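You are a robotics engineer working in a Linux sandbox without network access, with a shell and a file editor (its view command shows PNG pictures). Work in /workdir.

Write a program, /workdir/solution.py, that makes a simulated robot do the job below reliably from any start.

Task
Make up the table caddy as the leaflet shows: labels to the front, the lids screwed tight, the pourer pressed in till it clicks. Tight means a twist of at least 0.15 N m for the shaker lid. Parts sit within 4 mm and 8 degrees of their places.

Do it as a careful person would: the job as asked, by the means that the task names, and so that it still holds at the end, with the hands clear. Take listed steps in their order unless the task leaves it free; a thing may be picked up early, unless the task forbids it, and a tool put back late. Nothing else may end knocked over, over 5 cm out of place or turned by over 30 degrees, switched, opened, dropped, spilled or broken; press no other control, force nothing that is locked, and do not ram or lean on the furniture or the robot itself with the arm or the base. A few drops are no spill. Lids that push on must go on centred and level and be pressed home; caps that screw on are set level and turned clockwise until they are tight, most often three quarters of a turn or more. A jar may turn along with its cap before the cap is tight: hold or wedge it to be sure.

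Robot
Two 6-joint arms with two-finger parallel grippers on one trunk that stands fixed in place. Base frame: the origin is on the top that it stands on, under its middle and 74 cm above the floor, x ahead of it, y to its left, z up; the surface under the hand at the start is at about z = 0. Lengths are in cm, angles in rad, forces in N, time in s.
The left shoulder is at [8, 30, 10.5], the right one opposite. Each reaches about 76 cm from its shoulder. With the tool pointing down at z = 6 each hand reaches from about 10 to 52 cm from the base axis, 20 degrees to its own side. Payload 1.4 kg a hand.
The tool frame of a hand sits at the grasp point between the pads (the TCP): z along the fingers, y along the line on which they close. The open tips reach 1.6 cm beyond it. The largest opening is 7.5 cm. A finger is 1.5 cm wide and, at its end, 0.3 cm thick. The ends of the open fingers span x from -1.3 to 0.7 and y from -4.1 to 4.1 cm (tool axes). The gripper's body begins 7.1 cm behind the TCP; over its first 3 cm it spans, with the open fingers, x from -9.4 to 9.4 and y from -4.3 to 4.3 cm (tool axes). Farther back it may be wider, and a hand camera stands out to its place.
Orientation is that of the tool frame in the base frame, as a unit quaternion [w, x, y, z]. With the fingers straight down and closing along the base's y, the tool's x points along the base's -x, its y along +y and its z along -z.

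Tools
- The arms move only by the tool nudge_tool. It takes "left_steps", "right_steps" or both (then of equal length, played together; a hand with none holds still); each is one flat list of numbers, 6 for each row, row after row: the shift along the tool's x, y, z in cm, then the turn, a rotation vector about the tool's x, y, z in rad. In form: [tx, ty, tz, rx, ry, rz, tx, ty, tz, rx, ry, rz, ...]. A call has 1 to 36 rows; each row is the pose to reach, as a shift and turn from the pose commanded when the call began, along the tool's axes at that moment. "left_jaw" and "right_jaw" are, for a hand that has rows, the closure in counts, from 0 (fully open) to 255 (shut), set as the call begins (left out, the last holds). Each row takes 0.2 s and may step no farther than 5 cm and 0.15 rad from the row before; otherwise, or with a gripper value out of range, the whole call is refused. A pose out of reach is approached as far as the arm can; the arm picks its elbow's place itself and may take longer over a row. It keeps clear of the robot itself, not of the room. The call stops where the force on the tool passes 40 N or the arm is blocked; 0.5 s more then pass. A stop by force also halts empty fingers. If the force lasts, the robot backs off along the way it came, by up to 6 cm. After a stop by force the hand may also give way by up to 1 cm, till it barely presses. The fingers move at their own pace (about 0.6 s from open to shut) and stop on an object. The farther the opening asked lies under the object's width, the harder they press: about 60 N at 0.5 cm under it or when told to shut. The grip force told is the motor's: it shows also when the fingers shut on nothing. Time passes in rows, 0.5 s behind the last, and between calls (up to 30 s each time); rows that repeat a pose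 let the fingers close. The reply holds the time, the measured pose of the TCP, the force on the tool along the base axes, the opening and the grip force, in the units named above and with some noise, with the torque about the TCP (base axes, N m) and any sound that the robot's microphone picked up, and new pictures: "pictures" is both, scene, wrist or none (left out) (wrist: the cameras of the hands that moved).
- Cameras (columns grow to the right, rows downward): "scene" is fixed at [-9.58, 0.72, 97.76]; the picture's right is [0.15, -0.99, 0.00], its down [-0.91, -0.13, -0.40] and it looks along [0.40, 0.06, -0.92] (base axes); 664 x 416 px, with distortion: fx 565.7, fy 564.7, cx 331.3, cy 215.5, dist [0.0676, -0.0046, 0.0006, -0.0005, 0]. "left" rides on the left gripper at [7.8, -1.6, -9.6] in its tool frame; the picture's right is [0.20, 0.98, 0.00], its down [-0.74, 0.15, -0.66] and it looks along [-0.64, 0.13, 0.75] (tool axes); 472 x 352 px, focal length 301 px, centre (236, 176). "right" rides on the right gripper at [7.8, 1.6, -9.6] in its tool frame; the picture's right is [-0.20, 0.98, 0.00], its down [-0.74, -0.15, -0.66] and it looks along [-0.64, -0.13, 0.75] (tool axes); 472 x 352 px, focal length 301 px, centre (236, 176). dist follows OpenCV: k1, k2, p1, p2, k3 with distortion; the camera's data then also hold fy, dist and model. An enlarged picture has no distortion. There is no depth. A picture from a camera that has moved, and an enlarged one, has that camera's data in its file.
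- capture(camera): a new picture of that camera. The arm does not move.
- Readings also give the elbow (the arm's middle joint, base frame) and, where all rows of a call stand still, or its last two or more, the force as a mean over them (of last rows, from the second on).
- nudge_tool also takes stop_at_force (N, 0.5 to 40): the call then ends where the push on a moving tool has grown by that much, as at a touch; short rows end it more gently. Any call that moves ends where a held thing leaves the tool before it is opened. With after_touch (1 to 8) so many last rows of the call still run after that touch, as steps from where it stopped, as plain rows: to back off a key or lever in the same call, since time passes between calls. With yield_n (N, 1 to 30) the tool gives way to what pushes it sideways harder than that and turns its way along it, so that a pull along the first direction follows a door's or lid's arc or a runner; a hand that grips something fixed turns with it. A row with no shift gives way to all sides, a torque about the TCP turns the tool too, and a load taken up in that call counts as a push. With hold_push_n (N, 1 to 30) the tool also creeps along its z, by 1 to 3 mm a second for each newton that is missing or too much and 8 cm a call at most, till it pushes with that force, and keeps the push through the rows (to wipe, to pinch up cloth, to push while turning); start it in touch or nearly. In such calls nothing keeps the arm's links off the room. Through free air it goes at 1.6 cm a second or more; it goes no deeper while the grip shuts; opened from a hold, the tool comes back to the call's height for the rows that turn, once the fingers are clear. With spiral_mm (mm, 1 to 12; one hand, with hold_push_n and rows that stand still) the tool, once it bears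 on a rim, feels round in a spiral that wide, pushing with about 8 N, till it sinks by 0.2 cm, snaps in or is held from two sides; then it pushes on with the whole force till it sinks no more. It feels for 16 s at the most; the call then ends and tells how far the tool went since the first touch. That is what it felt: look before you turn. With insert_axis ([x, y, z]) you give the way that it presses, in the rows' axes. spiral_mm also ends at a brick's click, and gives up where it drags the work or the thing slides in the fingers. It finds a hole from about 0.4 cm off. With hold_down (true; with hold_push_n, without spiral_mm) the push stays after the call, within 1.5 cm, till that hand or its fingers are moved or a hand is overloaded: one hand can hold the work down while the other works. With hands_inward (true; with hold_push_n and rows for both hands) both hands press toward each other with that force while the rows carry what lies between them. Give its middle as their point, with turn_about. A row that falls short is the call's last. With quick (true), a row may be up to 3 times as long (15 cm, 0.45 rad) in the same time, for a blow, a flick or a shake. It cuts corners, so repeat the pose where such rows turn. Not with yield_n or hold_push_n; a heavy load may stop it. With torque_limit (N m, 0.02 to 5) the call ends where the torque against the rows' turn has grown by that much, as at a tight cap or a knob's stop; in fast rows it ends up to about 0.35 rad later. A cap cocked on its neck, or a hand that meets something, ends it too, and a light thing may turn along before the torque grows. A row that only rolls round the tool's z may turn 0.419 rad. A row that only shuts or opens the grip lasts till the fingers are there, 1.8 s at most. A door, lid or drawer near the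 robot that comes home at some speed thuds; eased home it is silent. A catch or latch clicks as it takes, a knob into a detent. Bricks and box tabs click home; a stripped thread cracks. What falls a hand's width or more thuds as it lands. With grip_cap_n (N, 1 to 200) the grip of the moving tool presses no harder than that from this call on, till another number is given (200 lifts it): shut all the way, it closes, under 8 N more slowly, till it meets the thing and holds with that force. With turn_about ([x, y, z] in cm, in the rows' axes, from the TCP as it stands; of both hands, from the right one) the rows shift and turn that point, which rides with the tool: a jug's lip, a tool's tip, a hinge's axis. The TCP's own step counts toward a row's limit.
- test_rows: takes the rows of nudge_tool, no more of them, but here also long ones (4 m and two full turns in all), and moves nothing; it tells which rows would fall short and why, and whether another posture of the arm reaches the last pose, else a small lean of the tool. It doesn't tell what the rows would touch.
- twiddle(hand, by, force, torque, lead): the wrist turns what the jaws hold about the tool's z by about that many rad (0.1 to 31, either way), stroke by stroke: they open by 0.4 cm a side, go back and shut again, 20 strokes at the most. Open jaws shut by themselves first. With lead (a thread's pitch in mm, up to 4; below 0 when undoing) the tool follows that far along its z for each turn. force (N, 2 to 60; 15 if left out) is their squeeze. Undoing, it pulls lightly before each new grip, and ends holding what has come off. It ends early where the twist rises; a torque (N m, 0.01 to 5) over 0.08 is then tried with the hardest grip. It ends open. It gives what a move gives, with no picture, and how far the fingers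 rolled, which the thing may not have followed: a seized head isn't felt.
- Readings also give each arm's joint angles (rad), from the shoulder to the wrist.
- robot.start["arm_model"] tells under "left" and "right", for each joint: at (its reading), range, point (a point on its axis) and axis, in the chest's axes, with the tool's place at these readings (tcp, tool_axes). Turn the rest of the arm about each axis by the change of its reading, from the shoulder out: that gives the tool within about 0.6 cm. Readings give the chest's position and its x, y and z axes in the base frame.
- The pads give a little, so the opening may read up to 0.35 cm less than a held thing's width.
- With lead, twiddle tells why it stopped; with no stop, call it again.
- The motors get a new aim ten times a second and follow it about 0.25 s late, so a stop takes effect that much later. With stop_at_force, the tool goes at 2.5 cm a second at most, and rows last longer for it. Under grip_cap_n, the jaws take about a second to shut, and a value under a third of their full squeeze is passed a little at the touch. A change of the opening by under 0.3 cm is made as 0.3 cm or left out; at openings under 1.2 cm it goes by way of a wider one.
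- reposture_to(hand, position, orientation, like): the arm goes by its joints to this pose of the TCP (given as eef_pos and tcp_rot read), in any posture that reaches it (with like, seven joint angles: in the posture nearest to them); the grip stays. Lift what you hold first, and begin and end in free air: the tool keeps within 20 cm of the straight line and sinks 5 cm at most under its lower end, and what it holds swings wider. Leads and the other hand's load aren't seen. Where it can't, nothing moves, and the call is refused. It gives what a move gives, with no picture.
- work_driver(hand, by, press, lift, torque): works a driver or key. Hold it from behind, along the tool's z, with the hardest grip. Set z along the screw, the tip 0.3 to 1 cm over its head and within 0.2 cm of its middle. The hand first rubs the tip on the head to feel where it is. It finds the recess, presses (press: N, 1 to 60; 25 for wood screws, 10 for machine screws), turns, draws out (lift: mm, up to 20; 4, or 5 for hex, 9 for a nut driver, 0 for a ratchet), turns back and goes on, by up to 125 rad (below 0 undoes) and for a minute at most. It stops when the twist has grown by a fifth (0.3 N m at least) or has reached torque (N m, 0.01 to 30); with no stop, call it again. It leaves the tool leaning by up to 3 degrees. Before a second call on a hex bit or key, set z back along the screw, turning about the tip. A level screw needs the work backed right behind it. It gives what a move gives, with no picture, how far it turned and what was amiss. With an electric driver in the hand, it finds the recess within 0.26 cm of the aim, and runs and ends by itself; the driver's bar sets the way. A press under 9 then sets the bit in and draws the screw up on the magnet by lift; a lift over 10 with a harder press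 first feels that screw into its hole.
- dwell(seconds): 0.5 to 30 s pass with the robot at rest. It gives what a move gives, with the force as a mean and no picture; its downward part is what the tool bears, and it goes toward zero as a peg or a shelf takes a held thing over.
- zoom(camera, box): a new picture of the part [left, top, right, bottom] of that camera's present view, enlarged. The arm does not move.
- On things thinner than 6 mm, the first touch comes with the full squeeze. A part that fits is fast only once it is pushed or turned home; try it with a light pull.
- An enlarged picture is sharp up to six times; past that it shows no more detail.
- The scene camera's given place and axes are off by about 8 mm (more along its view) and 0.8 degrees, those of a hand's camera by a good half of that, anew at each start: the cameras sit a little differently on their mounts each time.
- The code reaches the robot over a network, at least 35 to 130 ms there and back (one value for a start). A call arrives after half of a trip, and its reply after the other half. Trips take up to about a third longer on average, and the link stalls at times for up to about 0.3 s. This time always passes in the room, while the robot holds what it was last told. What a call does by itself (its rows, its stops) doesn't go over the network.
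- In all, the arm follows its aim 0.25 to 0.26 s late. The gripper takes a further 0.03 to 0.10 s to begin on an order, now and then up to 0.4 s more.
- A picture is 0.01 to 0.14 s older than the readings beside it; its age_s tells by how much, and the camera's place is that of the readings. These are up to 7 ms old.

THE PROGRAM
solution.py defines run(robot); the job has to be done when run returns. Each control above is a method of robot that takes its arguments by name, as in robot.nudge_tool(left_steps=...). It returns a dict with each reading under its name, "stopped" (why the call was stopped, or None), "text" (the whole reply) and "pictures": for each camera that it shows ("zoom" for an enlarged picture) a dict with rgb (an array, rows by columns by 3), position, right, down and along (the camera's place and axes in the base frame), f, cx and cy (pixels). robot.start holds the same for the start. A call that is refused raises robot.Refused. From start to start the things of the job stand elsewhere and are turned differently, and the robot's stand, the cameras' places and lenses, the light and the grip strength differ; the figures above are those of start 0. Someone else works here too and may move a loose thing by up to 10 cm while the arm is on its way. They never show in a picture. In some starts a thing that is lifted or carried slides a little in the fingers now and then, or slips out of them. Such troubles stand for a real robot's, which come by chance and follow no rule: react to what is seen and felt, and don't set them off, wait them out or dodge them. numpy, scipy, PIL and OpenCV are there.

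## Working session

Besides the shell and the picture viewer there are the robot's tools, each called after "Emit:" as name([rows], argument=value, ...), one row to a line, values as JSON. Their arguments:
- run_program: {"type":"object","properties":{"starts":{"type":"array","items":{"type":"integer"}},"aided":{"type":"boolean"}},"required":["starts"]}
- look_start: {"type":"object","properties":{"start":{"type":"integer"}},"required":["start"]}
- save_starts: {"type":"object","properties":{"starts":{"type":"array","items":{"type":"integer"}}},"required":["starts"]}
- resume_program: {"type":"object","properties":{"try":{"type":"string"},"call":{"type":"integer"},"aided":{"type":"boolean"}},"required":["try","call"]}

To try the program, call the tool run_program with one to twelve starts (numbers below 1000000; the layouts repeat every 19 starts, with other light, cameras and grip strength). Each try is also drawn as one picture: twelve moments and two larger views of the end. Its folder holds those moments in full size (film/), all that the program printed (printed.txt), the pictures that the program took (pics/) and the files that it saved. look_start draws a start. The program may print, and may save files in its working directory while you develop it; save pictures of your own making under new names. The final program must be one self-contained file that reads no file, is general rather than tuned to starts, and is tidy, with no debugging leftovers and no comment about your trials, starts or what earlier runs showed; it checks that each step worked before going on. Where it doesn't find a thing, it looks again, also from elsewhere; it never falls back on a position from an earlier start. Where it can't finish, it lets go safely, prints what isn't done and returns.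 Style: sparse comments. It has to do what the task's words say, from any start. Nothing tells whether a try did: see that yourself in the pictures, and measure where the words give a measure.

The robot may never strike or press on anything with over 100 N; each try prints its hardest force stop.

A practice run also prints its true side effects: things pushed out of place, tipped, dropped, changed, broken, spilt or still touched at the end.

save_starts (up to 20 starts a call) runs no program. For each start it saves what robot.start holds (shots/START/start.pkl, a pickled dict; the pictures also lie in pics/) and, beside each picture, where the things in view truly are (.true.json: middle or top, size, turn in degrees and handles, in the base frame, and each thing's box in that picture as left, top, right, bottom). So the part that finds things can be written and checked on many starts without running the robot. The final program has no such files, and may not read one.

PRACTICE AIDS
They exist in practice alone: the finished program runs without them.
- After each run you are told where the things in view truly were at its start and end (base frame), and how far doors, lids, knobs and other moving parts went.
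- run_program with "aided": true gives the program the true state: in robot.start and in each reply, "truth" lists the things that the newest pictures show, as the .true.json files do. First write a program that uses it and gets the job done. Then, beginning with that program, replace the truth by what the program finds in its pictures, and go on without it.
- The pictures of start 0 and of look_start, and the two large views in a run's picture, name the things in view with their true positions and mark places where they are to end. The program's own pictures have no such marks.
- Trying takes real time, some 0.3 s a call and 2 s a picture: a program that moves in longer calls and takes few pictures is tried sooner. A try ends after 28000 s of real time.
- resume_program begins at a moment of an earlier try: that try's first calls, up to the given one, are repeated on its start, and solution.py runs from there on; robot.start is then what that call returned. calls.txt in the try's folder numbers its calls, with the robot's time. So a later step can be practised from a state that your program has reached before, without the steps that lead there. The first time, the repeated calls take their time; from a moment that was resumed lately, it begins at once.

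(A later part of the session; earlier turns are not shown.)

```bash
cd /workdir && cat src/e_arm.py
```

```text
from d_room import *  # BUILD
from scipy.sparse.csgraph import dijkstra


# ---------------------------------------------------------------- the arms

# What sets an arm apart from its readings: foot, joint zeros, sag per N m, backlash, the camera's seat.
ERROR_MEAN = np.r_[0.2, 0, -0.07, np.zeros(6), 0, 7.5e-4, 7e-4, 0.0044, 0.0124, 0.016,
                   -0.002, -1e-4, 0, -1e-4, -2e-4, -6e-4, np.zeros(6)]
ERROR_SPREAD = np.r_[[0.06] * 3, 0.007, 0.006, 0.007, 0.028, 0.025, 0.048, 1e-5, 3e-4, 6e-4, 0.002, 0.004, 0.008,
                     [5e-4] * 6, 0.25, 0.32, 0.6, 0.006, 0.004, 0.004]
HOME = backward(pose(FLANGE[:3, :3], (33.7, 0, 12)))
FULL_OPENING = 7.5


def picture_pose(picture):
    axes = np.c_[picture["right"], picture["down"], picture["along"]]
    return pose(Rotation.from_matrix(axes).as_matrix(), picture["position"])


class Arm:
    """One arm. Joint angles are those that its motors read; poses are where the tool truly is."""

    def __init__(self, robot, side, room):
        self.robot, self.side, self.sign, self.room = robot, side, SIDES[side], room
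        self.foot, self.errors = shift((6.0, 30.0 * self.sign, 0.0)), ERROR_MEAN.copy()
        self.way, self.held, self.grip, self.other = np.zeros(6), None, None, None
        self.margin, self.random = 2.5, np.random.default_rng(0)
        self.note(robot.start)
        self.aim = self.read
        self.lens = Shot(robot.start["pictures"][side], None)
        self.seat = inv(self.read) @ picture_pose(robot.start["pictures"][side])
        self.postures, self.cameras = self.stances(), (None, None)

    def note(self, reply):
        self.reply, self.opening = reply, reply[self.side + "_opening"]
        turn = Rotation.from_quat(np.roll(reply[self.side + "_tcp_rot"], -1))
        self.read = pose(turn.as_matrix(), reply[self.side + "_eef_pos"])
        self.q = backward(inv(self.foot) @ self.read)
        if self.held:
            self.held.T = self.tool() @ self.grip

    def base(self, errors):
        return self.foot @ shift(errors[..., :3] + forward(HOME)[0][:3, 3] - forward(HOME + errors[..., 3:9])[0][..., :3, 3])

    def true_joints(self, q, way, errors):
        return q + errors[..., 3:9] + errors[..., 9:15] * gravity_torques(q) + errors[..., 15:21] * way

    def tool(self, q=None, way=0.0, errors=None):
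        q, way = (self.q, self.way) if q is None else (q, way)
        errors = self.errors if errors is None else errors
        return self.base(errors) @ forward(self.true_joints(q, way, errors))[0]

    def mount(self, errors=None):
        return self.seat @ twist((self.errors if errors is None else errors)[..., 21:])

    def solve(self, T, way=0.0):
        true = q = backward(inv(self.base(self.errors)) @ T)
        for _ in range(2):
            q = q + true - self.true_joints(q, way, self.errors)
        return q

    def leeway(self, q):
        return np.minimum(room_to_limits(q), room_to_limits(q + self.errors[3:9]) + 0.01)

    # ------------------------------------------------------------ room to move

    def spheres(self, Q, opening, load=None):
        T, joints, axes = forward(Q + self.errors[3:9] + self.errors[9:15] * gravity_torques(Q))
        hand = hand_spheres(self.sign, opening)
        hand = hand if load is None else np.r_[hand, load]
        elbow, wrist, centre = joints[:, 2], joints[:, 3], joints[:, 4]
        links = [elbow + (wrist - elbow) * t for t in (0.25, 0.5, 0.75, 1.0)]
        links += [centre + axes[:, 4] * d for d in (0.0, 3.5, 6.5)] + [(wrist + centre) / 2 + axes[:, 4] * 5]
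        P = np.concatenate([apply(T, hand[:, :3]), np.stack(links, 1)], 1)
        return apply(self.base(self.errors), P), np.r_[hand[:, 3], [4.2] * 4, [3.5] * 4]

    def load(self):
        if not self.held:
            return None
        spheres = self.held.spheres()
        return np.c_[apply(self.grip, spheres[:, :3]), spheres[:, 3]]

    def outline(self):
        P, radii = self.spheres(self.q[None], self.opening, self.load())
        return [slab(part.min(0) - 3, part.max(0) + 3) for part in (P[0, :-8], P[0, -8:])]

    def obstacles(self, skip=()):
        return self.room.solids((self.held, *skip)) + self.other.outline()

    def gaps(self, Q, opening=None, skip=(), load=None):
        opening, solids = self.opening if opening is None else opening, self.obstacles(skip)
        parts = np.array_split(Q, len(Q) // 1000 + 1)
        return np.concatenate([clearance(*self.spheres(part, opening, load), solids) for part in parts])

    def trace(self, a, b, step, turn):
        """Joint angles on the straight way from a to b, close enough for the given tool steps."""
        T = self.tool(np.linspace(a, b, 9))
        far, turned = apart(T[:-1], T[1:])
        return np.linspace(a, b, int(8 * max(far.max() / step, turned.max() / turn)) + 2)

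    def route(self, goal):
        """Corners of a free way to the goal. A load is kept low and level."""
        ends, load, solids = np.array([self.q, goal]), self.load(), self.obstacles()
        tools, slack = self.tool(ends), np.minimum(self.gaps(ends, load=load) - 0.15, self.margin)
        ups = (tools @ self.grip)[:, :3, 2] if self.held else None

        def free(Q):
            T = self.tool(Q)
            need = [s + 0.25 * np.maximum(norm(T[:, :3, 3] - end[:3, 3], axis=1) - 1, 0) for s, end in zip(slack, tools)]
            ok = clearance(*self.spheres(Q, self.opening, load), solids) >= np.minimum(np.min(need, 0), self.margin)
            return ok & ((T @ self.grip)[:, 2, 2] > ups[:, 2].min() - 0.25) if self.held else ok

        if free(self.trace(self.q, goal, 1.2, 0.1)).all():
            return [goal]
        for spread in (0.5, 1.0, 2.0):
            t, noise = self.random.random((1500, 1)), self.random.normal(size=(1500, 6))
            Q = self.q + t * (goal - self.q) + noise * spread * (0.3, 0.25, 0.2, 0.3, 0.2, 0.4)
            Q[:, 3] = np.minimum(Q[:, 3], UPPER[3] - 0.06)
            Q = Q[self.leeway(Q) > 0][:700]
            Q = np.r_[ends, Q[free(Q)][:160]]
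            T = self.tool(Q)
            cost = norm(T[:, None, :3, 3] - T[:, :3, 3], axis=2) + 8 * norm(Q[:, None] - Q, axis=2) + 4
            if self.held:
                cost *= 1 + np.maximum(T[:, None, 2, 3], T[:, 2, 3]) / 12
            checked = set()
            while len(checked) < 250:
                length, before = dijkstra(cost, indices=1, return_predecessors=True)
                if np.isinf(length[0]):
                    break
                way = [0]
                while way[-1] != 1:
                    way.append(before[way[-1]])
                for i, j in zip(way, way[1:]):
                    if (i, j) not in checked:
                        checked.add((i, j))
                        if not free(self.trace(Q[i], Q[j], 1.2, 0.1)).all():
                            cost[i, j] = cost[j, i] = np.inf
                            break
                else:
                    return list(Q[way[1:]])
        return None

    # ------------------------------------------------------------ moving

    def send(self, aims, jaw=None, **options):
        """Plays one call's rows and keeps track of the pose that is commanded after it."""
        rows = {self.side + "_steps": untwist(inv(self.aim) @ np.array(aims)).ravel().tolist()}
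        if jaw is not None:
            rows[self.side + "_jaw"] = int(np.clip(round(255 * (1 - jaw / FULL_OPENING)), 0, 255))
        before = self.q
        self.note(self.robot.nudge_tool(**rows, **options))
        self.way = np.clip(self.way + (self.q - before) / 0.004, -1, 1)
        far, turned = apart(self.read, aims[-1])
        short = far > 4 or turned > 0.25 or any(key.startswith(self.side + " hand out of reach") for key in self.reply)
        stopped = self.reply["stopped"] or ("out of reach" if short else None)
        self.aim = self.read if stopped else aims[-1]
        return stopped

    def play(self, Q, **options):
        """Runs through joint angles, a row each; tells why it stopped early, if it did."""
        aims = self.foot @ forward(np.asarray(Q))[0]
        for part in np.array_split(aims, (len(aims) + 35) // 36):
            if self.send(part, **options):
                return self.reply["stopped"]
        return None

    def aimed(self):
        return backward(inv(self.foot) @ self.aim)

    def travel(self, goal):
        corners = self.route(goal)
        if corners is None:
            raise Trouble(f"no free way for the {self.side} arm")
        step, turn = (2.0, 0.09) if self.held else (3.5, 0.13)
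        corners = [self.aimed()] + corners
        Q = np.concatenate([self.trace(a, b, step, turn)[1:] for a, b in zip(corners, corners[1:])])
        Q = np.r_[[corners[0]] * 2, Q, [goal] * 2]
        stopped = self.play((Q[:-2] + Q[1:-1] + Q[2:]) / 3)
        self.way = np.where(np.abs(goal - corners[-2]) > 0.01, np.sign(goal - corners[-2]), self.way)
        if stopped:
            raise Trouble(f"the {self.side} arm was stopped on its way: {stopped}")

    def line(self, A, B, step=1.0, turn=0.08):
        far, turned = apart(A, B)
        t = np.linspace(0, 1, int(max(far / step, turned / turn)) + 2)[1:]
        T = between(A, B, t)
        T[:, :3, 3] = A[:3, 3] + np.outer(t, B[:3, 3] - A[:3, 3])
        return self.solve(T)

    def glide(self, T, step=1.0, **options):
        """Moves the tool straight to a pose."""
        Q = self.line(self.tool(self.aimed()), T, step)
        if not (room_to_limits(Q) > -0.04).all():
            raise Trouble(f"out of the {self.side} arm's reach")
        return self.play(np.r_[Q, Q[-1:]], **options)

    def settle(self, T, near=0.05):
        """Creeps through the joints' friction till the tool is at T."""
        start = self.aimed()
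        for _ in range(10):
            far, turned = apart(self.tool(), T)
            if far < near and turned < near / 8:
                return
            miss = self.solve(T, self.way) - self.q
            turning_back = (miss * self.way < 0) & (np.abs(miss) > 0.0008)
            step = miss + 0.002 * np.sign(miss) * turning_back
            if self.play(self.trace(self.aimed(), start + np.clip(self.aimed() + step - start, -0.05, 0.05), 1.0, 0.1)):
                return

    def jaws(self, opening, **options):
        self.send([self.aim] * 4, opening, **options)

    def rise(self):
        """Takes the hand straight up, leaning it outward as far as its wrist needs."""
        start, across = self.aim, rot(2, self.q[0])
        leans = across @ rot(1, -np.arange(0, 1.2, 0.02)) @ across.T
        Q = []
        for z in np.arange(start[2, 3], max(26.0, start[2, 3] + 1), 1.5):
            options = backward(inv(self.foot) @ pose(leans @ start[:3, :3], (*start[:2, 3], z)))
            Q += list(options[room_to_limits(options) > 0][:1])
        Q = [self.q] + Q
        self.play(np.concatenate([self.trace(a, b, 2.0, 0.1) for a, b in zip(Q, Q[1:])]))

    def park(self):
        rests = np.array([[turn * self.sign, -0.55, 0.05, -0.25, 0.0, 0.0] for turn in (0.9, 0.6, 0.3, 0.0)])
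        if np.abs(self.q - rests).max(1).min() > 0.05:
            self.travel(rests[np.argmax(self.gaps(rests) > 2.5)])

    # ------------------------------------------------------------ seeing

    def blinds(self):
        """Convex pieces of the hand, in its camera's frame."""
        return [apply(inv(self.mount()), piece) for piece in finger_corners(self.opening)]

    def look(self, around=None):
        """A picture from the hand camera, enlarged round the given points."""
        half, centre = self.lens.size / 2, None
        if around is not None:
            uv = np.clip(self.lens.pixels(apply(inv(self.tool() @ self.mount()), around)), 0, self.lens.size)
            half = half * np.clip(((uv.max(0) - uv.min(0) + 24) / self.lens.size).max(), 0.2, 1)
            centre = np.clip((uv.max(0) + uv.min(0)) / 2, half, self.lens.size - half)
        if half[0] < 0.45 * self.lens.size[0]:
            box = np.r_[np.ceil(centre - half), np.floor(centre + half)].tolist()
            picture = self.robot.zoom(camera=self.side, box=box)["pictures"]["zoom"]
        else:
            picture = self.robot.capture(camera=self.side)["pictures"][self.side]
        shot = Shot(picture, None)
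        shot.arm, shot.way = self, self.way
        shot.q = backward(inv(self.foot) @ picture_pose(picture) @ inv(self.seat))
        shot.T = self.tool(shot.q, shot.way) @ self.mount()
        for piece in self.blinds():
            shot.cover(piece, 0.008 * self.margin ** 2)
        return shot

    def stances(self):
        """Many postures from which the camera looks down on the table."""
        Q = self.random.uniform((-1.7, -0.9, -1.0, -1.9, -1.25, -1.9), (1.7, 1.3, 1.1, -0.12, 1.25, 1.9), (160000, 6))
        T = self.foot @ forward(Q)[0]
        x, y, z = T[:, :3, 3].T
        keep = (z > 6) & (z < 38) & (x > 10) & (x < 56) & (y * self.sign > -20) & (T[:, 2, 2] < -0.35)
        return Q[keep & ((T @ self.seat)[:, 2, 2] < -0.25)]

    def sights(self, points):
        """For each stance: the camera's place, and which of the points are in its picture."""
        if self.cameras[0] is not self.errors:
            self.cameras = self.errors, self.tool(self.postures) @ self.mount()
        self.lens.covered[:] = 0
        for piece in self.blinds():
            self.lens.cover(piece, 0.04)
        self.lens.covered[:8], self.lens.covered[:, :8], self.lens.covered[:, -8:] = 1, 1, 1
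        Q = apply(inv(self.cameras[1]), points)
        return self.cameras[1][:, :3, 3], self.lens.open_at(self.lens.pixels(Q)) & (Q[..., 2] > 4)

    def take_stance(self, merit, bonus=None):
        """Goes to the free stance of most merit; bonus(i) may add to that of the best few."""
        merit = merit - 0.04 * norm(self.postures - self.q, axis=1)
        best = np.argsort(-merit)[:1500]
        best = best[self.gaps(self.postures[best], load=self.load()) > self.margin + 0.5]
        if self.held:
            best = best[(self.tool(self.postures[best]) @ self.grip)[:, 2, 2] > min(0.7, self.held.T[2, 2] - 0.2)]
        best = best[:40]
        if bonus:
            best = best[np.argsort([-merit[i] - bonus(i) for i in best])]
        for i in best[:4]:
            if self.route(self.postures[i]):
                self.travel(self.postures[i])
                return i
        raise Trouble(f"the {self.side} arm finds no place to look from")
```

```bash
cd /workdir && cat src/f_calib.py src/g_sight.py
```

```text
from e_arm import *  # BUILD


# ---------------------------------------------------------------- calibration on the caddy

def screen_off(shot, things):
    shot.screens = [(thing, thing.T, faces) for thing in things for faces in thing.kind.shape.bodies]
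    return shot


def find_caddy(shot):
    places = grid(np.arange(24, 46, 0.6), np.arange(-22, 27, 0.6), (-0.08, 0, 0.08))
    poses = pose(rot(2, places[:, 2]), places * (1, 1, 0))
    score = sum(edge_scores(CADDY.shape, part, shot, 4, 200)[0] for part in (poses, shift((0, 0, 2)) @ poses))
    fits = [lock_on_caddy(shot, poses[i], 0.06) for i in distinct(places, score, 2.5, 5)]
    return max(fits, key=lambda fit: fit.score * fit.support)


def lock_on_caddy(shot, T, reach):
    starts = sweep(CADDY.shape, T, shot, reach) if reach else [T]
    fits = [fit_edges(CADDY.shape, start, [shot], stiffness(2, 2, 2, 0.1, 0.1, 0.1)) for start in starts]
    return max(fits, key=lambda fit: fit.score * fit.support)


class Calibration:
    """Finds the caddy's place and both arms' errors from how the caddy appears in their pictures."""

    def __init__(self, arms, caddy):
        self.arms, self.caddy, self.sightings = arms, caddy, {arm: [] for arm in arms}
        self.place = np.r_[caddy.T[:2, 3], 0.0]

    def add(self, shot, fit):
        if fit.amount < 60 or fit.support < 0.6:
            return False
        doubt = np.linalg.inv(fit.info + 1e-3 * np.eye(6)) + np.linalg.inv(stiffness(0.03, 0.03, 0.03, 1e-3, 4e-3, 1e-3))
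        self.sightings[shot.arm].append((shot.q, shot.way, inv(shot.T) @ fit.T, np.linalg.cholesky(np.linalg.inv(doubt)).T))
        return True

    def misses(self, arm, X):
        q, way, seen, weight = (np.array(part) for part in zip(*self.sightings[arm]))
        caddy, errors = pose(rot(2, X[:, 2]), X[:, :3] * (1, 1, 0))[:, None], X[:, None, 3:]
        return (weight @ untwist(inv(caddy) @ arm.tool(q, way, errors) @ arm.mount(errors) @ seen)[..., None])[..., 0]

    def update(self):
        n = len(ERROR_MEAN)
        mean, hold = np.r_[self.place, ERROR_MEAN, ERROR_MEAN], 1 / np.r_[5, 5, 0.05, ERROR_SPREAD, ERROR_SPREAD] ** 2
        x = np.concatenate([self.place] + [arm.errors for arm in self.arms])
        for scale in (100, 30, 10, 5, 5):
            H, g = np.diag(hold), hold * (x - mean)
            for k, arm in enumerate(self.arms):
                if self.sightings[arm]:
                    own = np.r_[0:3, 3 + n * k:3 + n * (k + 1)]
                    r = self.misses(arm, x[own] + 1e-5 * np.eye(n + 4, n + 3, -1))
                    r = (r / np.sqrt(1 + (r[0] ** 2).sum(1, keepdims=True) / scale ** 2)).reshape(n + 4, -1)
                    J = (r[1:] - r[0]) / 1e-5
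                    H[np.ix_(own, own)] += J @ J.T
                    g[own] += J @ r[0]
            x = x - np.linalg.solve(H, g)
        self.place, self.caddy.T = x[:3], pose(rot(2, x[2]), (x[0], x[1], 0))
        for arm, errors in zip(self.arms, x[3:].reshape(2, n)):
            arm.errors = errors

    def good(self, arm):
        if not self.sightings[arm]:
            return 0
        return int((norm(self.misses(arm, np.r_[self.place, arm.errors][None])[0], axis=1) < 6).sum())
from f_calib import *  # BUILD


# ---------------------------------------------------------------- finding things

SURE, LIKELY = 0.76, 0.6


def ramp(x, zero, one):
    return np.clip((x - zero) / (one - zero), 0, 1)


def raw_tones(shot):
    """Greenness (which warm or cool light leaves alone), warmth and brightness, as logarithms."""
    L = np.log(shot.smooth + 4)
    return np.dstack([L @ np.float32([-0.6, 1, -0.4]), L[..., 0] - L[..., 2], L.mean(2)])


def usual_tone(shots):
    return np.median(np.concatenate([raw_tones(shot)[shot.covered == 0][::7] for shot in shots]), 0)


def pixels_per_cm(shot):
    return shot.f * max(-shot.T[2, 2], 0.5) / max(shot.eye[2] - 2, 8)


def cue(shot, name):
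    """How much each pixel looks like the named thing, from 0 to 1."""
    if name not in shot.cache:
        green, warm, bright = np.moveaxis(raw_tones(shot) - np.r_[shot.arm.tint[:2], usual_tone([shot])[2]], 2, 0)
        plain = ramp(np.abs(green), 0.06, 0.035) * ramp(warm, 0.02, -0.08)
        if name == "cheese":
            like = ramp(green, 0.04, 0.08) * ramp(green, 0.21, 0.16) * ramp(warm, -0.05, 0.05) * ramp(warm, 0.75, 0.55)
        elif name == "chilli":
            like = ramp(green, -0.1, -0.2)
        elif name == "oregano":
            like = ramp(green, 0.07, 0.15) * ramp(warm - green, 0.1, -0.02)
        elif name == "oil":
            like = ramp(green, 0.08, 0.2) * ramp(warm - 2 * green, -0.1, 0.05)
        elif name == "lid":
            disc = cv2.getStructuringElement(cv2.MORPH_ELLIPSE, (2 * int(0.22 * pixels_per_cm(shot)) + 3,) * 2)
            dots = ramp(cv2.morphologyEx(bright, cv2.MORPH_BLACKHAT, disc), 0.05, 0.2) * plain
            like = ramp(cv2.GaussianBlur(dots, (0, 0), 0.3 * pixels_per_cm(shot)), 0.04, 0.2)
        elif name == "bright":
            like = ramp(bright, -0.3, 0.5)
        elif name == "table":
            like = ramp(np.abs(green), 0.06, 0.035) * ramp(bright, -0.7, -0.5)
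        else:
            like = plain * ramp(bright, -0.25, -0.55)
        shot.cache[name] = like.astype(np.float16)
    return shot.cache[name]


def votes(name, shots, points, size):
    """How much the shots agree that a blob of the named look lies at each point."""
    total, count = np.zeros(len(points)), np.zeros(len(points))
    for shot in shots:
        open_, sigma = (shot.covered == 0).astype(np.float32), 0.5 * size * pixels_per_cm(shot)
        Q = apply(inv(shot.T), points)
        uv = shot.pixels(Q)
        inside = shot.open_at(uv) & (Q[:, 2] > 3)
        total += inside * shot.at(cv2.GaussianBlur(cue(shot, name) * open_, (0, 0), sigma), uv)
        count += inside * shot.at(cv2.GaussianBlur(open_, (0, 0), sigma), uv)
    return total / (count + 0.7)


def colour_scores(name, kind, poses, shot):
    """For many poses at once: how much of the thing's coloured part shows its colour, and how much is in view."""
    M = inv(shot.T) @ poses
    Q, normals = apply(M, kind.skin[:, :3]), kind.skin[:, 3:] @ np.swapaxes(M[:, :3, :3], 1, 2)
    uv = shot.pixels(Q)
    area = np.maximum(-(unit(Q) * normals).sum(-1), 0) * shot.open_at(uv) * (Q[..., 2] > 3)
    return (area * shot.at(cue(shot, name), uv)).sum(1), area.sum(1)


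def appraise(name, kind, poses, shots):
    """Evidence for each of many like poses, from colour and from rough edges."""
    edges = np.sum([edge_scores(kind.shape, poses, shot, max(1, round(0.2 * pixels_per_cm(shot))), 80)
                    for shot in shots], 0)
    colour = np.sum([colour_scores(name, kind, poses, shot) for shot in shots], 0)
    return 2 * edges[0] / (edges[1] + 20) + colour[0] / (colour[1] + 2)


def in_view(shots, p):
    return [shot for shot in shots if apply(inv(shot.T), p)[2] > 3 and shot.open_at(shot.project(p))]


def loose_prior(thing, T, slide, lift, tilt, turn):
    frame = np.kron(np.eye(2), T[:3, :3])
    return frame.T @ stiffness(slide, slide, lift, tilt, tilt, turn) @ frame + np.diag([0] * 5 + [1e4 * thing.kind.round])


def coloured(thing, fit, shots):
    score, amount = np.sum([colour_scores(thing.name, thing.kind, fit.T[None], shot) for shot in shots], 0)[:, 0]
    fit.colour = score / (amount + 1)
    return fit


def refit(thing, T, shots, room):
    """Fits a loose thing to the shots, and seats it level if it nearly is."""
    shape = thing.kind.shape
    fit = fit_edges(shape, T, shots, loose_prior(thing, T, 1, 0.25, 0.1, 0.3), (6, 4, 3, 2, 1.4, 1), 0.08, owner=thing)
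    T = thing.kind.seated(fit.T, room.floors(apply(fit.T, thing.kind.middle)))
    if T is not None:
        seated = fit_edges(shape, T, shots, loose_prior(thing, T, 1, 0.08, 0.001, 0.3), (6, 3, 2, 1.4, 1), 0.08, owner=thing)
        fit = seated if seated.support > fit.support - 0.03 else fit
    return coloured(thing, fit, shots)


def merit(fit):
    return fit.score / (fit.amount + 15) + 0.25 * fit.colour


def examine(thing, spot, shots, room, reach=2):
    """The best fit among all the ways in which the thing may rest with its coloured part near a spot."""
    kind, steps, starts, scores = thing.kind, np.arange(-reach, reach + 1) * 0.6, [], []
    for R, lift in kind.rests:
        floors = [0.0] if 0.1 < R[2, 2] < 0.99 else room.floors(spot + R @ (kind.middle - kind.heart))
        offsets = grid(steps, steps, np.array(floors) + lift - (kind.corners @ R[2]).min())
        poses = pose(R, offsets + (spot - R @ kind.heart) * (1, 1, 0))
        score = appraise(thing.name, kind, poses, shots)
        starts.append(poses[score.argmax()])
        scores.append(score.max())
    starts = np.array(starts)
    picked = set(np.argsort(scores)[-2:]) | set(distinct(starts[:, :3, 2], scores, 0.25, 5))
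    return max((refit(thing, starts[i], shots, room) for i in picked), key=merit)


def search(thing, shots, area, room):
    """Fits at the likeliest free places within an area (x0, y0, x1, y1), the best first."""
    kind, fits = thing.kind, []
    heights = np.unique([np.round((kind.heart - kind.corners) @ R[2] + lift + 0.4).max() for R, lift in kind.rests])
    points = grid(np.arange(area[0], area[2], 0.7), np.arange(area[1], area[3], 0.7), heights)
    points = points[room.gap(points, thing) > 0.9]
    vote = votes(thing.name, shots, points, kind.blob) - 0.6 * votes(thing.name, shots, points, 3.5 * kind.blob)
    for i in distinct(points, vote, 3.5, 4 if thing.name in PRINT else 10):
        nearest = sorted(in_view(shots, points[i]), key=lambda shot: norm(shot.eye - points[i]) / shot.f)
        if vote[i] > max(0.06, 0.4 * vote.max()) and nearest and all(merit(fit) < SURE for fit in fits):
            fit = examine(thing, points[i], nearest[:5], room)
            if room.gap(apply(fit.T, kind.heart[None]), thing) > 0.5:
                fits.append(fit)
    return sorted(fits, key=merit, reverse=True)


def word_match(thing, T, shot):
    """How well the front of a jar at T shows its word; None if that side is not in good view."""
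    width, height, ink = PRINT[thing.name]
    ys, zs = np.arange(1.9, -1.91, -0.05), thing.kind.label + np.arange(1.1, -1.11, -0.05)
    P = apply(T, grid(zs, ys, [-2.33])[:, ::-1])
    uv, way = shot.project(P), shot.eye - P.mean(0)
    plain = shot.open_at(uv[::9]) & shot.clear(P[::9], thing)
    if -unit(way) @ T[:3, 0] < 0.3 or shot.f / norm(way) < 12 or plain.mean() < 0.9:
        return None
    canvas = cv2.putText(np.zeros((120, 600), np.uint8), thing.name.upper(), (20, 90), cv2.FONT_HERSHEY_SIMPLEX, 2.5, 255, 9)
    x, y, w, h = cv2.boundingRect(canvas)
    word = cv2.resize(np.float32(canvas[y:y + h, x:x + w]), (round(20 * width), round(20 * height)), interpolation=cv2.INTER_AREA)
    word = cv2.GaussianBlur(np.pad(word, ((4, 4), (1, 1))), (0, 0), 1.2)
    patch = ink * np.log(shot.sample(shot.smooth, uv.reshape(len(zs), len(ys), 2)).mean(2) + 10)
    patch, word = (cv2.GaussianBlur(a, (0, 0), 0.8) - cv2.GaussianBlur(a, (0, 0), 4) for a in (patch, word))
    return float(cv2.matchTemplate(patch, word, cv2.TM_CCOEFF_NORMED).max())


def read_sides(thing, shots):
    """For each side of a jar, the best match with its word; NaN for a side not yet seen."""
    marks = [[word_match(thing, thing.T @ spin(2, k * np.pi / 2), shot) for shot in shots] for k in range(4)]
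    return np.array([max((mark for mark in side if mark is not None), default=np.nan) for side in marks])


def find_large(kind, shots, places, count):
    """Fits of a large thing that stands on the table at one of the places (x, y, turn)."""
    poses = pose(rot(2, places[:, 2]), places * (1, 1, 0))
    score, amount = np.sum([edge_scores(kind.shape, poses, shot, 4, 90) for shot in shots], 0)
    fits = [fit_edges(kind.shape, poses[i], shots, stiffness(2, 2, 0.03, 0.002, 0.002, 0.1), (6, 4, 3, 2, 1.4, 1), 0.1)
            for i in distinct(places, score / (amount + 100), 3.0, count)]
    return sorted(fits, key=lambda fit: -fit.score / (fit.amount + 100))
```

```bash
cd /workdir && cat src/h_bench.py dev/harness.py dev/x3.py dev/see.py dev/p6.py dev/common.py dev/build.py
```

```text
from g_sight import *  # BUILD


# ---------------------------------------------------------------- getting to know the table

PARTS = [("oil", CRUET), ("oregano", SHAKER), ("chilli", SHAKER), ("cheese", SHAKER), ("lid", LID), ("lid", LID),
         ("lid", LID), ("sign", SIGN), ("pourer", POURER)]


class Bench:
    """The two arms and what they have found out."""

    def __init__(self, robot):
        self.robot, self.room = robot, Room()
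        self.arms = [Arm(robot, side, self.room) for side in SIDES]
        self.arms[0].other, self.arms[1].other = self.arms[::-1]
        self.caddy = self.calibration = None
        self.shots = []
        self.closeups = []  # DEBUG

    def use(self, arm):
        arm.other.park()
        return arm

    def wake(self):
        self.room.unknown = [slab((14, -75, 0), (70, 75, 16)),
                             slab((0, -75, 0), (20, 75, 32), T=shift((43, 0, 0)) @ spin(1, np.pi / 6))]
        for arm in self.arms:
            arm.rise()
            arm.jaws(0)
        for arm in self.arms:
            arm.park()
        self.search_caddy()
        for arm in self.arms:
            self.study_caddy(self.use(arm), 5)
            arm.tint = usual_tone([shot for shot in self.shots if shot.arm is arm])
            self.survey(arm, 4)
        self.take_stock()
        self.room.unknown = []
        for arm in self.arms[::-1]:
            self.study_caddy(self.use(arm), 4)
            arm.margin = 1.3

    def search_caddy(self):
        for y, arm in itertools.product((0, 12, -12), self.arms):
            points = grid((27, 43), y + np.arange(-24, 25, 6), (3,))
            eyes, seen = self.use(arm).sights(points)
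            arm.take_stance(3 * seen.mean(1) + unit(eyes - points.mean(0))[:, 2])
            fit = find_caddy(arm.look())
            if fit.support > 0.68 and fit.amount > 200:
                self.caddy = self.room.add(Thing("caddy", CADDY, fit.T))
                self.calibration = Calibration(self.arms, self.caddy)
                self.calibration.add(self.sight_caddy(arm)[0], fit)
                self.calibration.update()
                x, y = self.caddy.T[:2, 3]
                return self.room.fence(x + 36, y + 63, y - 76)
        raise Trouble("the caddy is not to be seen")

    def sight_caddy(self, arm):
        shot = screen_off(arm.look(), [thing for thing in self.room.things if thing is not self.caddy])
        self.shots.append(shot)
        return shot, lock_on_caddy(shot, self.caddy.T, 0.16 if self.calibration.good(arm) < 3 else 0.04)

    def study_caddy(self, arm, count):
        """Looks at the caddy from postures unlike those so far."""
        points = apply(self.caddy.T, grid((-5, 5), (-14, -5, 5, 14), (3,)))
        tried, goal = [q for q, *_ in self.calibration.sightings[arm]], self.calibration.good(arm) + count
        for _ in range(2 * count):
            eyes, seen = arm.sights(points)
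            far = norm(eyes - points.mean(0), axis=1)
            novelty = np.min([norm((arm.postures - q) * (1.5, 1, 1, 1.5, 1.5, 0.6), axis=1) for q in tried or [arm.q]], 0)
            i = arm.take_stance(novelty - 0.03 * far - 10 * np.maximum(0.75 - seen.mean(1), 0) - (far > 42)
                                - ((eyes[:, 2] - 3) / far < 0.5))
            tried.append(arm.postures[i])
            if self.calibration.add(*self.sight_caddy(arm)):
                self.calibration.update()
            if self.calibration.good(arm) >= goal:
                return
        raise Trouble(f"the {arm.side} arm could not be calibrated")

    # ------------------------------------------------------------ the parts

    def survey(self, arm, count, points=None):
        """Looks over an arm's side of the table, or the given points, from where they have been seen least."""
        if points is None:
            points = grid(np.arange(16, 62, 5), self.caddy.T[1, 3] + arm.sign * np.arange(8, 56, 5), [3])
        self.use(arm).jaws(0)
        for _ in range(count):
            eyes, seen = arm.sights(points)
            cover = sum((shot.open_at(shot.project(points)) & (norm(points - shot.eye, axis=1) < 50)
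                         for shot in self.shots), np.zeros(len(points)))
            worth = (seen * ramp(norm(eyes[:, None] - points, axis=2), 70, 35)) @ 0.45 ** cover / (0.45 ** cover).sum()
            novelty = np.min([norm(eyes - shot.eye, axis=1) for shot in self.shots[-4:]] or [eyes[:, 0]], 0)
            arm.take_stance(4 * worth + 0.03 * np.minimum(novelty, 15))
            self.shots.append(arm.look())

    def take_stock(self):
        for shot in self.shots:
            shot.T = shot.arm.tool(shot.q, shot.way) @ shot.arm.mount()
        x, y = self.caddy.T[:2, 3]
        places = grid(np.arange(x + 16, x + 36), np.arange(y - 30, y + 30), np.arange(-2, 3) * 0.05)
        self.room.add(Thing("leaflet", LEAFLET, find_large(LEAFLET, self.shots, places, 4)[0].T))
        boards = []
        for sign in (1, -1):
            places = grid(np.arange(x - 7, x + 7, 0.7), y + sign * np.arange(21, 36, 0.7), np.arange(-4, 5) * 0.05)
            boards.append(self.room.add(Thing("board", BOARD, find_large(BOARD, self.shots, places, 3)[0].T)))
        grey = min(boards, key=lambda board: votes("bright", self.shots, apply(board.T, grid((-9, 0, 9), (-5, 5), [1])), 2).mean())
        self.room.add(Thing("cup", CUP, grey.T @ shift(CUP_ON_BOARD)))
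        for name, kind in PARTS:
            thing = Thing(name, kind, np.eye(4))
            self.seek(thing, (11, y - 52, x + 24, y + 52))
            self.room.add(thing)
            if kind is SIGN and thing.T[2, 2] > 0.9:
                self.room.add(Thing("rest", REST, thing.T @ shift((0, 0, -0.5))))

    def seek(self, thing, area):
        """Finds a thing in the latest pictures, and takes more where they don't show it."""
        for _ in range(3):
            fits = search(thing, [screen_off(shot, self.room.things) for shot in self.shots], area, self.room)
            print("   seek", thing.name, *("%.2f %.2f %.0f %.2f %s" % (merit(fit), fit.support, fit.amount, fit.colour, fit.T[:3, 3].round()) for fit in fits[:2]))  # DEBUG
            for fit in fits[:2]:
                thing.T, thing.faced = fit.T, False
                if merit(fit) > SURE or (merit(fit) > 0.5 and self.measure(thing)):
                    return
            area = self.room.area
            for arm in self.arms:
                self.survey(arm, 2)
        raise Trouble(f"the {thing.name} is not to be found")

    def close_up(self, thing, earlier, unread=()):
        """A near picture of a thing, from a new side; unread are outward normals of faces that are still to be seen."""
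        points = apply(thing.T, block(thing.kind.corners.min(0) - 0.5, thing.kind.corners.max(0) + 0.5))
        merits = {}
        for arm in self.arms:
            eyes, seen = arm.sights(np.r_[points, (points + thing.middle) / 2])
            far, way = norm(eyes - thing.middle, axis=1), unit(eyes - thing.middle)
            novelty = np.min([norm(way - unit(shot.eye - thing.middle), axis=1) for shot in earlier] or [far], 0)
            merits[arm] = (4 * seen.mean(1) - 0.04 * np.abs(far - 20) + 1.5 * np.minimum(novelty, 0.9)
                           - 2 * np.abs(way[:, 2] - 0.7) + sum(ramp(way @ n, 0.33, 0.5) for n in unread))
        arm = max(self.arms, key=lambda arm: np.sort(merits[arm])[-20] + 0.02 * arm.sign * thing.middle[1])
        others = screen_off(arm.lens, self.room.things)

        def in_sight(i):
            others.T = arm.cameras[1][i]
            return 4 * others.clear((points + thing.middle) / 2 + 0.3 * UP, thing).mean()

        self.use(arm).take_stance(merits[arm], in_sight)
        return screen_off(arm.look(points), self.room.things)

    def measure(self, thing, label=False):
        """Looks at a thing from two sides or more, if need be till its label's side is known; tells if it is there."""
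        shots, unread = [], ()
        for _ in range(6):
            shots.append(self.close_up(thing, shots, unread))
            fit = max(refit(thing, thing.T, shots, self.room), examine(thing, thing.heart, shots, self.room), key=merit)
            print("   measure", thing.name, len(shots), "%.2f %.2f %.0f %.2f" % (merit(fit), fit.support, fit.amount, fit.colour))  # DEBUG
            self.closeups.append((thing.name, shots[-1]))  # DEBUG
            if fit.colour < 0.3 or merit(fit) < min(0.36 + 0.08 * len(shots), LIKELY):
                return False
            thing.move_to(fit.T)
            if label and not thing.faced:
                unread = self.read_label(thing, shots)
            if len(shots) > 1 and merit(fit) > LIKELY + 0.05 and (thing.faced or not len(unread)):
                break
        return True

    def inspect(self, thing):
        for _ in range(3):
            if self.measure(thing, thing.name in PRINT):
                return
            self.relocate(thing)
        raise Trouble(f"the {thing.name} cannot be made out")

    def read_label(self, thing, shots):
        """Turns a jar's frame to its label, if that can be told; gives the sides that may still be looked at."""
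        marks = read_sides(thing, shots)
        print("   marks", marks)  # DEBUG
        blank = marks < 0.58
        if np.nan_to_num(marks).max() > 0.68 or (blank.sum() == 3 and len(shots) > 2):
            thing.T, thing.faced = thing.T @ spin(2, np.pi / 2 * np.nan_to_num(marks, nan=0.6).argmax()), True
        normals = -(thing.T[:3, :3] @ rot(2, np.arange(4) * np.pi / 2))[:, :, 0]
        return normals[(~blank | blank.all()) & (normals[:, 2] > -0.5)]

    def relocate(self, thing):
        """Looks round for a thing that is not where it was."""
        self.shots, (x, y, _) = [], thing.middle
        self.survey(self.arms[int(y < 0)], 3, grid(x + np.arange(-12, 13, 4), y + np.arange(-12, 13, 4), [3]))
        self.seek(thing, np.clip((x - 15, y - 15, x + 15, y + 15), self.room.area[:2] * 2, self.room.area[2:] * 2))
import pickle,time as _time,traceback
np.set_printoptions(precision=2,suppress=True,linewidth=200)
FULL={'cheese':'cheese shaker','chilli':'chilli shaker','oregano':'oregano shaker','oil':'oil cruet','lid':'shaker lid','pourer':'oil pourer','sign':'table number sign','rest':'sign rest','leaflet':'caddy leaflet','caddy':'table caddy','board':'parts board'}
class Logged:
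    def __init__(s,robot):
        s._r=robot; s.start=robot.start; s.Refused=robot.Refused; s.log=[('start',{},dict(robot.start))]; s.truth=[]; s._t(robot.start)
    def _t(s,r):
        new=[t for t in r.get('truth') or [] if 'size' in t]
        s.truth=[o for o in s.truth if not any(t['name']==o['name'] and ('lid' not in t['name'] or norm(np.subtract(t['centre'],o['centre']))<3) for t in new)]+new
    def __getattr__(s,n):
        def f(**k):
            r=getattr(s._r,n)(**k); s._t(r); s.log.append((n,k,{a:({c:dict(p) for c,p in b.items()} if a=='pictures' else b) for a,b in r.items()}))
            return {a:b for a,b in r.items() if a!='truth'}
        return f
def versus(th):
    ts=[t for t in ROBOT.truth if th.name in FULL and t['name'].endswith(FULL[th.name])]
    tilt=np.degrees(np.arccos(np.clip(th.T[2,2],-1,1))); own='%s %s t%.0f y%.0f'%(th.name,th.middle.round(1),tilt,np.degrees(np.arctan2(th.T[1,0],th.T[0,0])))
    if not ts: return own
    t=min(ts,key=lambda t:norm(th.middle-t['centre'])); d=th.middle-t['centre']
    yaw=np.degrees(wrap(np.arctan2(th.T[1,0],th.T[0,0])-np.radians(t['yaw']+90),2*np.pi if th.faced else np.pi/2)) if t['tilt']<30 and not th.kind.round else 0
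    bad=norm(d[:2] if th.name in('board','caddy') else d)>.4 or abs(tilt-t['tilt'])>4 or abs(yaw)>4
    return '%s%s d%s t%.0f/%d y%.0f%s'%('BAD ' if bad else '',th.name,d.round(2),tilt,t['tilt'],yaw,' faced' if th.faced else '')
def strip(s): return dict(rgb=s.rgb,f=s.f,cx=s.c[0]+.5,cy=s.c[1]+.5,T=s.T,covered=s.covered,side=s.arm.side,tint=s.arm.tint)
_run=run
def run(robot):
    global ROBOT
    ROBOT=R=Logged(robot); t=_time.process_time()
    try: _run(R)
    except Exception: print(traceback.format_exc()[-1500:])
    finally:
        print('calls',len(R.log),'cpu %.0f'%(_time.process_time()-t)); pickle.dump(R.log,open('log.pkl','wb'))
def run(robot):
    b=Bench(robot); b.wake(); first=list(b.shots); T0=[(t.name,t.T) for t in b.room.things]
    print('; '.join(versus(t) for t in b.room.things))
    try:
        for t in list(b.room.things):
            if t.kind.rests: b.inspect(t); print(versus(t))
    finally: pickle.dump(dict(shots=[strip(s) for s in first],close=[(n,strip(s)) for n,s in b.closeups],truth=ROBOT.truth,first=T0,things=[(t.name,t.T) for t in b.room.things]),open('see.pkl','wb'))
from common import *
from h_bench import *
from types import SimpleNamespace as NS
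KINDS=dict(PARTS,caddy=CADDY,leaflet=LEAFLET,board=BOARD,cup=CUP,rest=REST)
exec(open('/workdir/dev/harness.py').read().split('_run=run')[0])
def shot(d):
    s=Shot(d,d['T']); s.covered=d['covered']; s.arm=NS(tint=d['tint'],side=d['side']); return s
def see(run):
    global ROBOT
    D=pickle.load(open(f'/workdir/runs/{run}/see.pkl','rb')); ROBOT=NS(truth=D['truth']); room=Room()
    for n,T in D['first']: room.add(Thing(n,KINDS[n],T))
    return D,room,[shot(d) for d in D['shots']]
def vs(th): return versus(th)
from see import *
ims=[]
for run,name,idx in (('012_start13','oregano',(0,1,2,12)),('012_start12','cheese',(0,1,2)),('012_start7','oil',(0,))):
    D,room,shots=see(run); th=room[name]; ss=[shot(d) for n,d in D['close'] if n==name]
    for i in idx:
        s=ss[i]; f=examine(th,th.heart,[s],room); ims.append(draw(s,[(th.kind.shape,f.T)],1.5)); th2=Thing(name,th.kind,f.T); print(vs(th2),f.support)
cv2.imwrite('v/a.png',mont(ims,3,.8))
import sys,pickle,glob,time; sys.path[:0]=['/workdir/src','/workdir/dev']
from c_shapes import *
from mont import mont
np.set_printoptions(precision=2,suppress=True,linewidth=200)
RUNS=sorted(glob.glob('/workdir/runs/00[67]_start*'),key=lambda s:int(s.split('start')[1]))
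def quat(q): return Rotation.from_quat([q[1],q[2],q[3],q[0]]).as_matrix()
def read_pose(r,h): return pose(quat(r[h+'_tcp_rot']),r[h+'_eef_pos'])
def cam_pose(p): return pose(Rotation.from_matrix(np.c_[p['right'],p['down'],p['along']]).as_matrix(),p['position'])
def draw(shot,items,sc=1,im=None):
    if im is None: im=cv2.resize(shot.rgb[:,:,::-1],None,fx=sc,fy=sc,interpolation=cv2.INTER_CUBIC)
    for shape,T,*col in items:
        i=shape.seen(apply(inv(T),shot.eye)); P=apply(T,shape.P[i]); uv=shot.project(P); ok=shot.open_at(uv)&(apply(inv(shot.T),P)[:,2]>1)
        for p in uv[ok]: cv2.circle(im,tuple(np.round(((p+.5)*sc-.5)*16).astype(int).tolist()),10,col[0] if col else (255,0,255),-1,cv2.LINE_AA,4)
    return im
import sys,glob,re
# build.py [extra files...]: joins src/*.py (and the extras) into solution.py
parts=[open(f).read() for f in sorted(glob.glob('/workdir/src/*.py'))+sys.argv[1:]]
imports=[]; out=[]
for i,p in enumerate(parts):
    lines=[l for l in p.split('\n') if not l.endswith('# BUILD') and (sys.argv[1:] or not l.endswith('# DEBUG'))]
    if 0<i<len(parts)-len(sys.argv[1:]):
        imports+=[l for l in lines if re.match(r'(from|import) ',l)]; lines=[l for l in lines if not re.match(r'(from|import) ',l)]
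    out.append('\n'.join(lines).strip('\n'))
a='from scipy.spatial.transform import Rotation'
out[0]=out[0].replace(a,'\n'.join(sorted(set(imports+[a]))))
open('/workdir/solution.py','w').write('\n\n\n'.join(out)+'\n')
```

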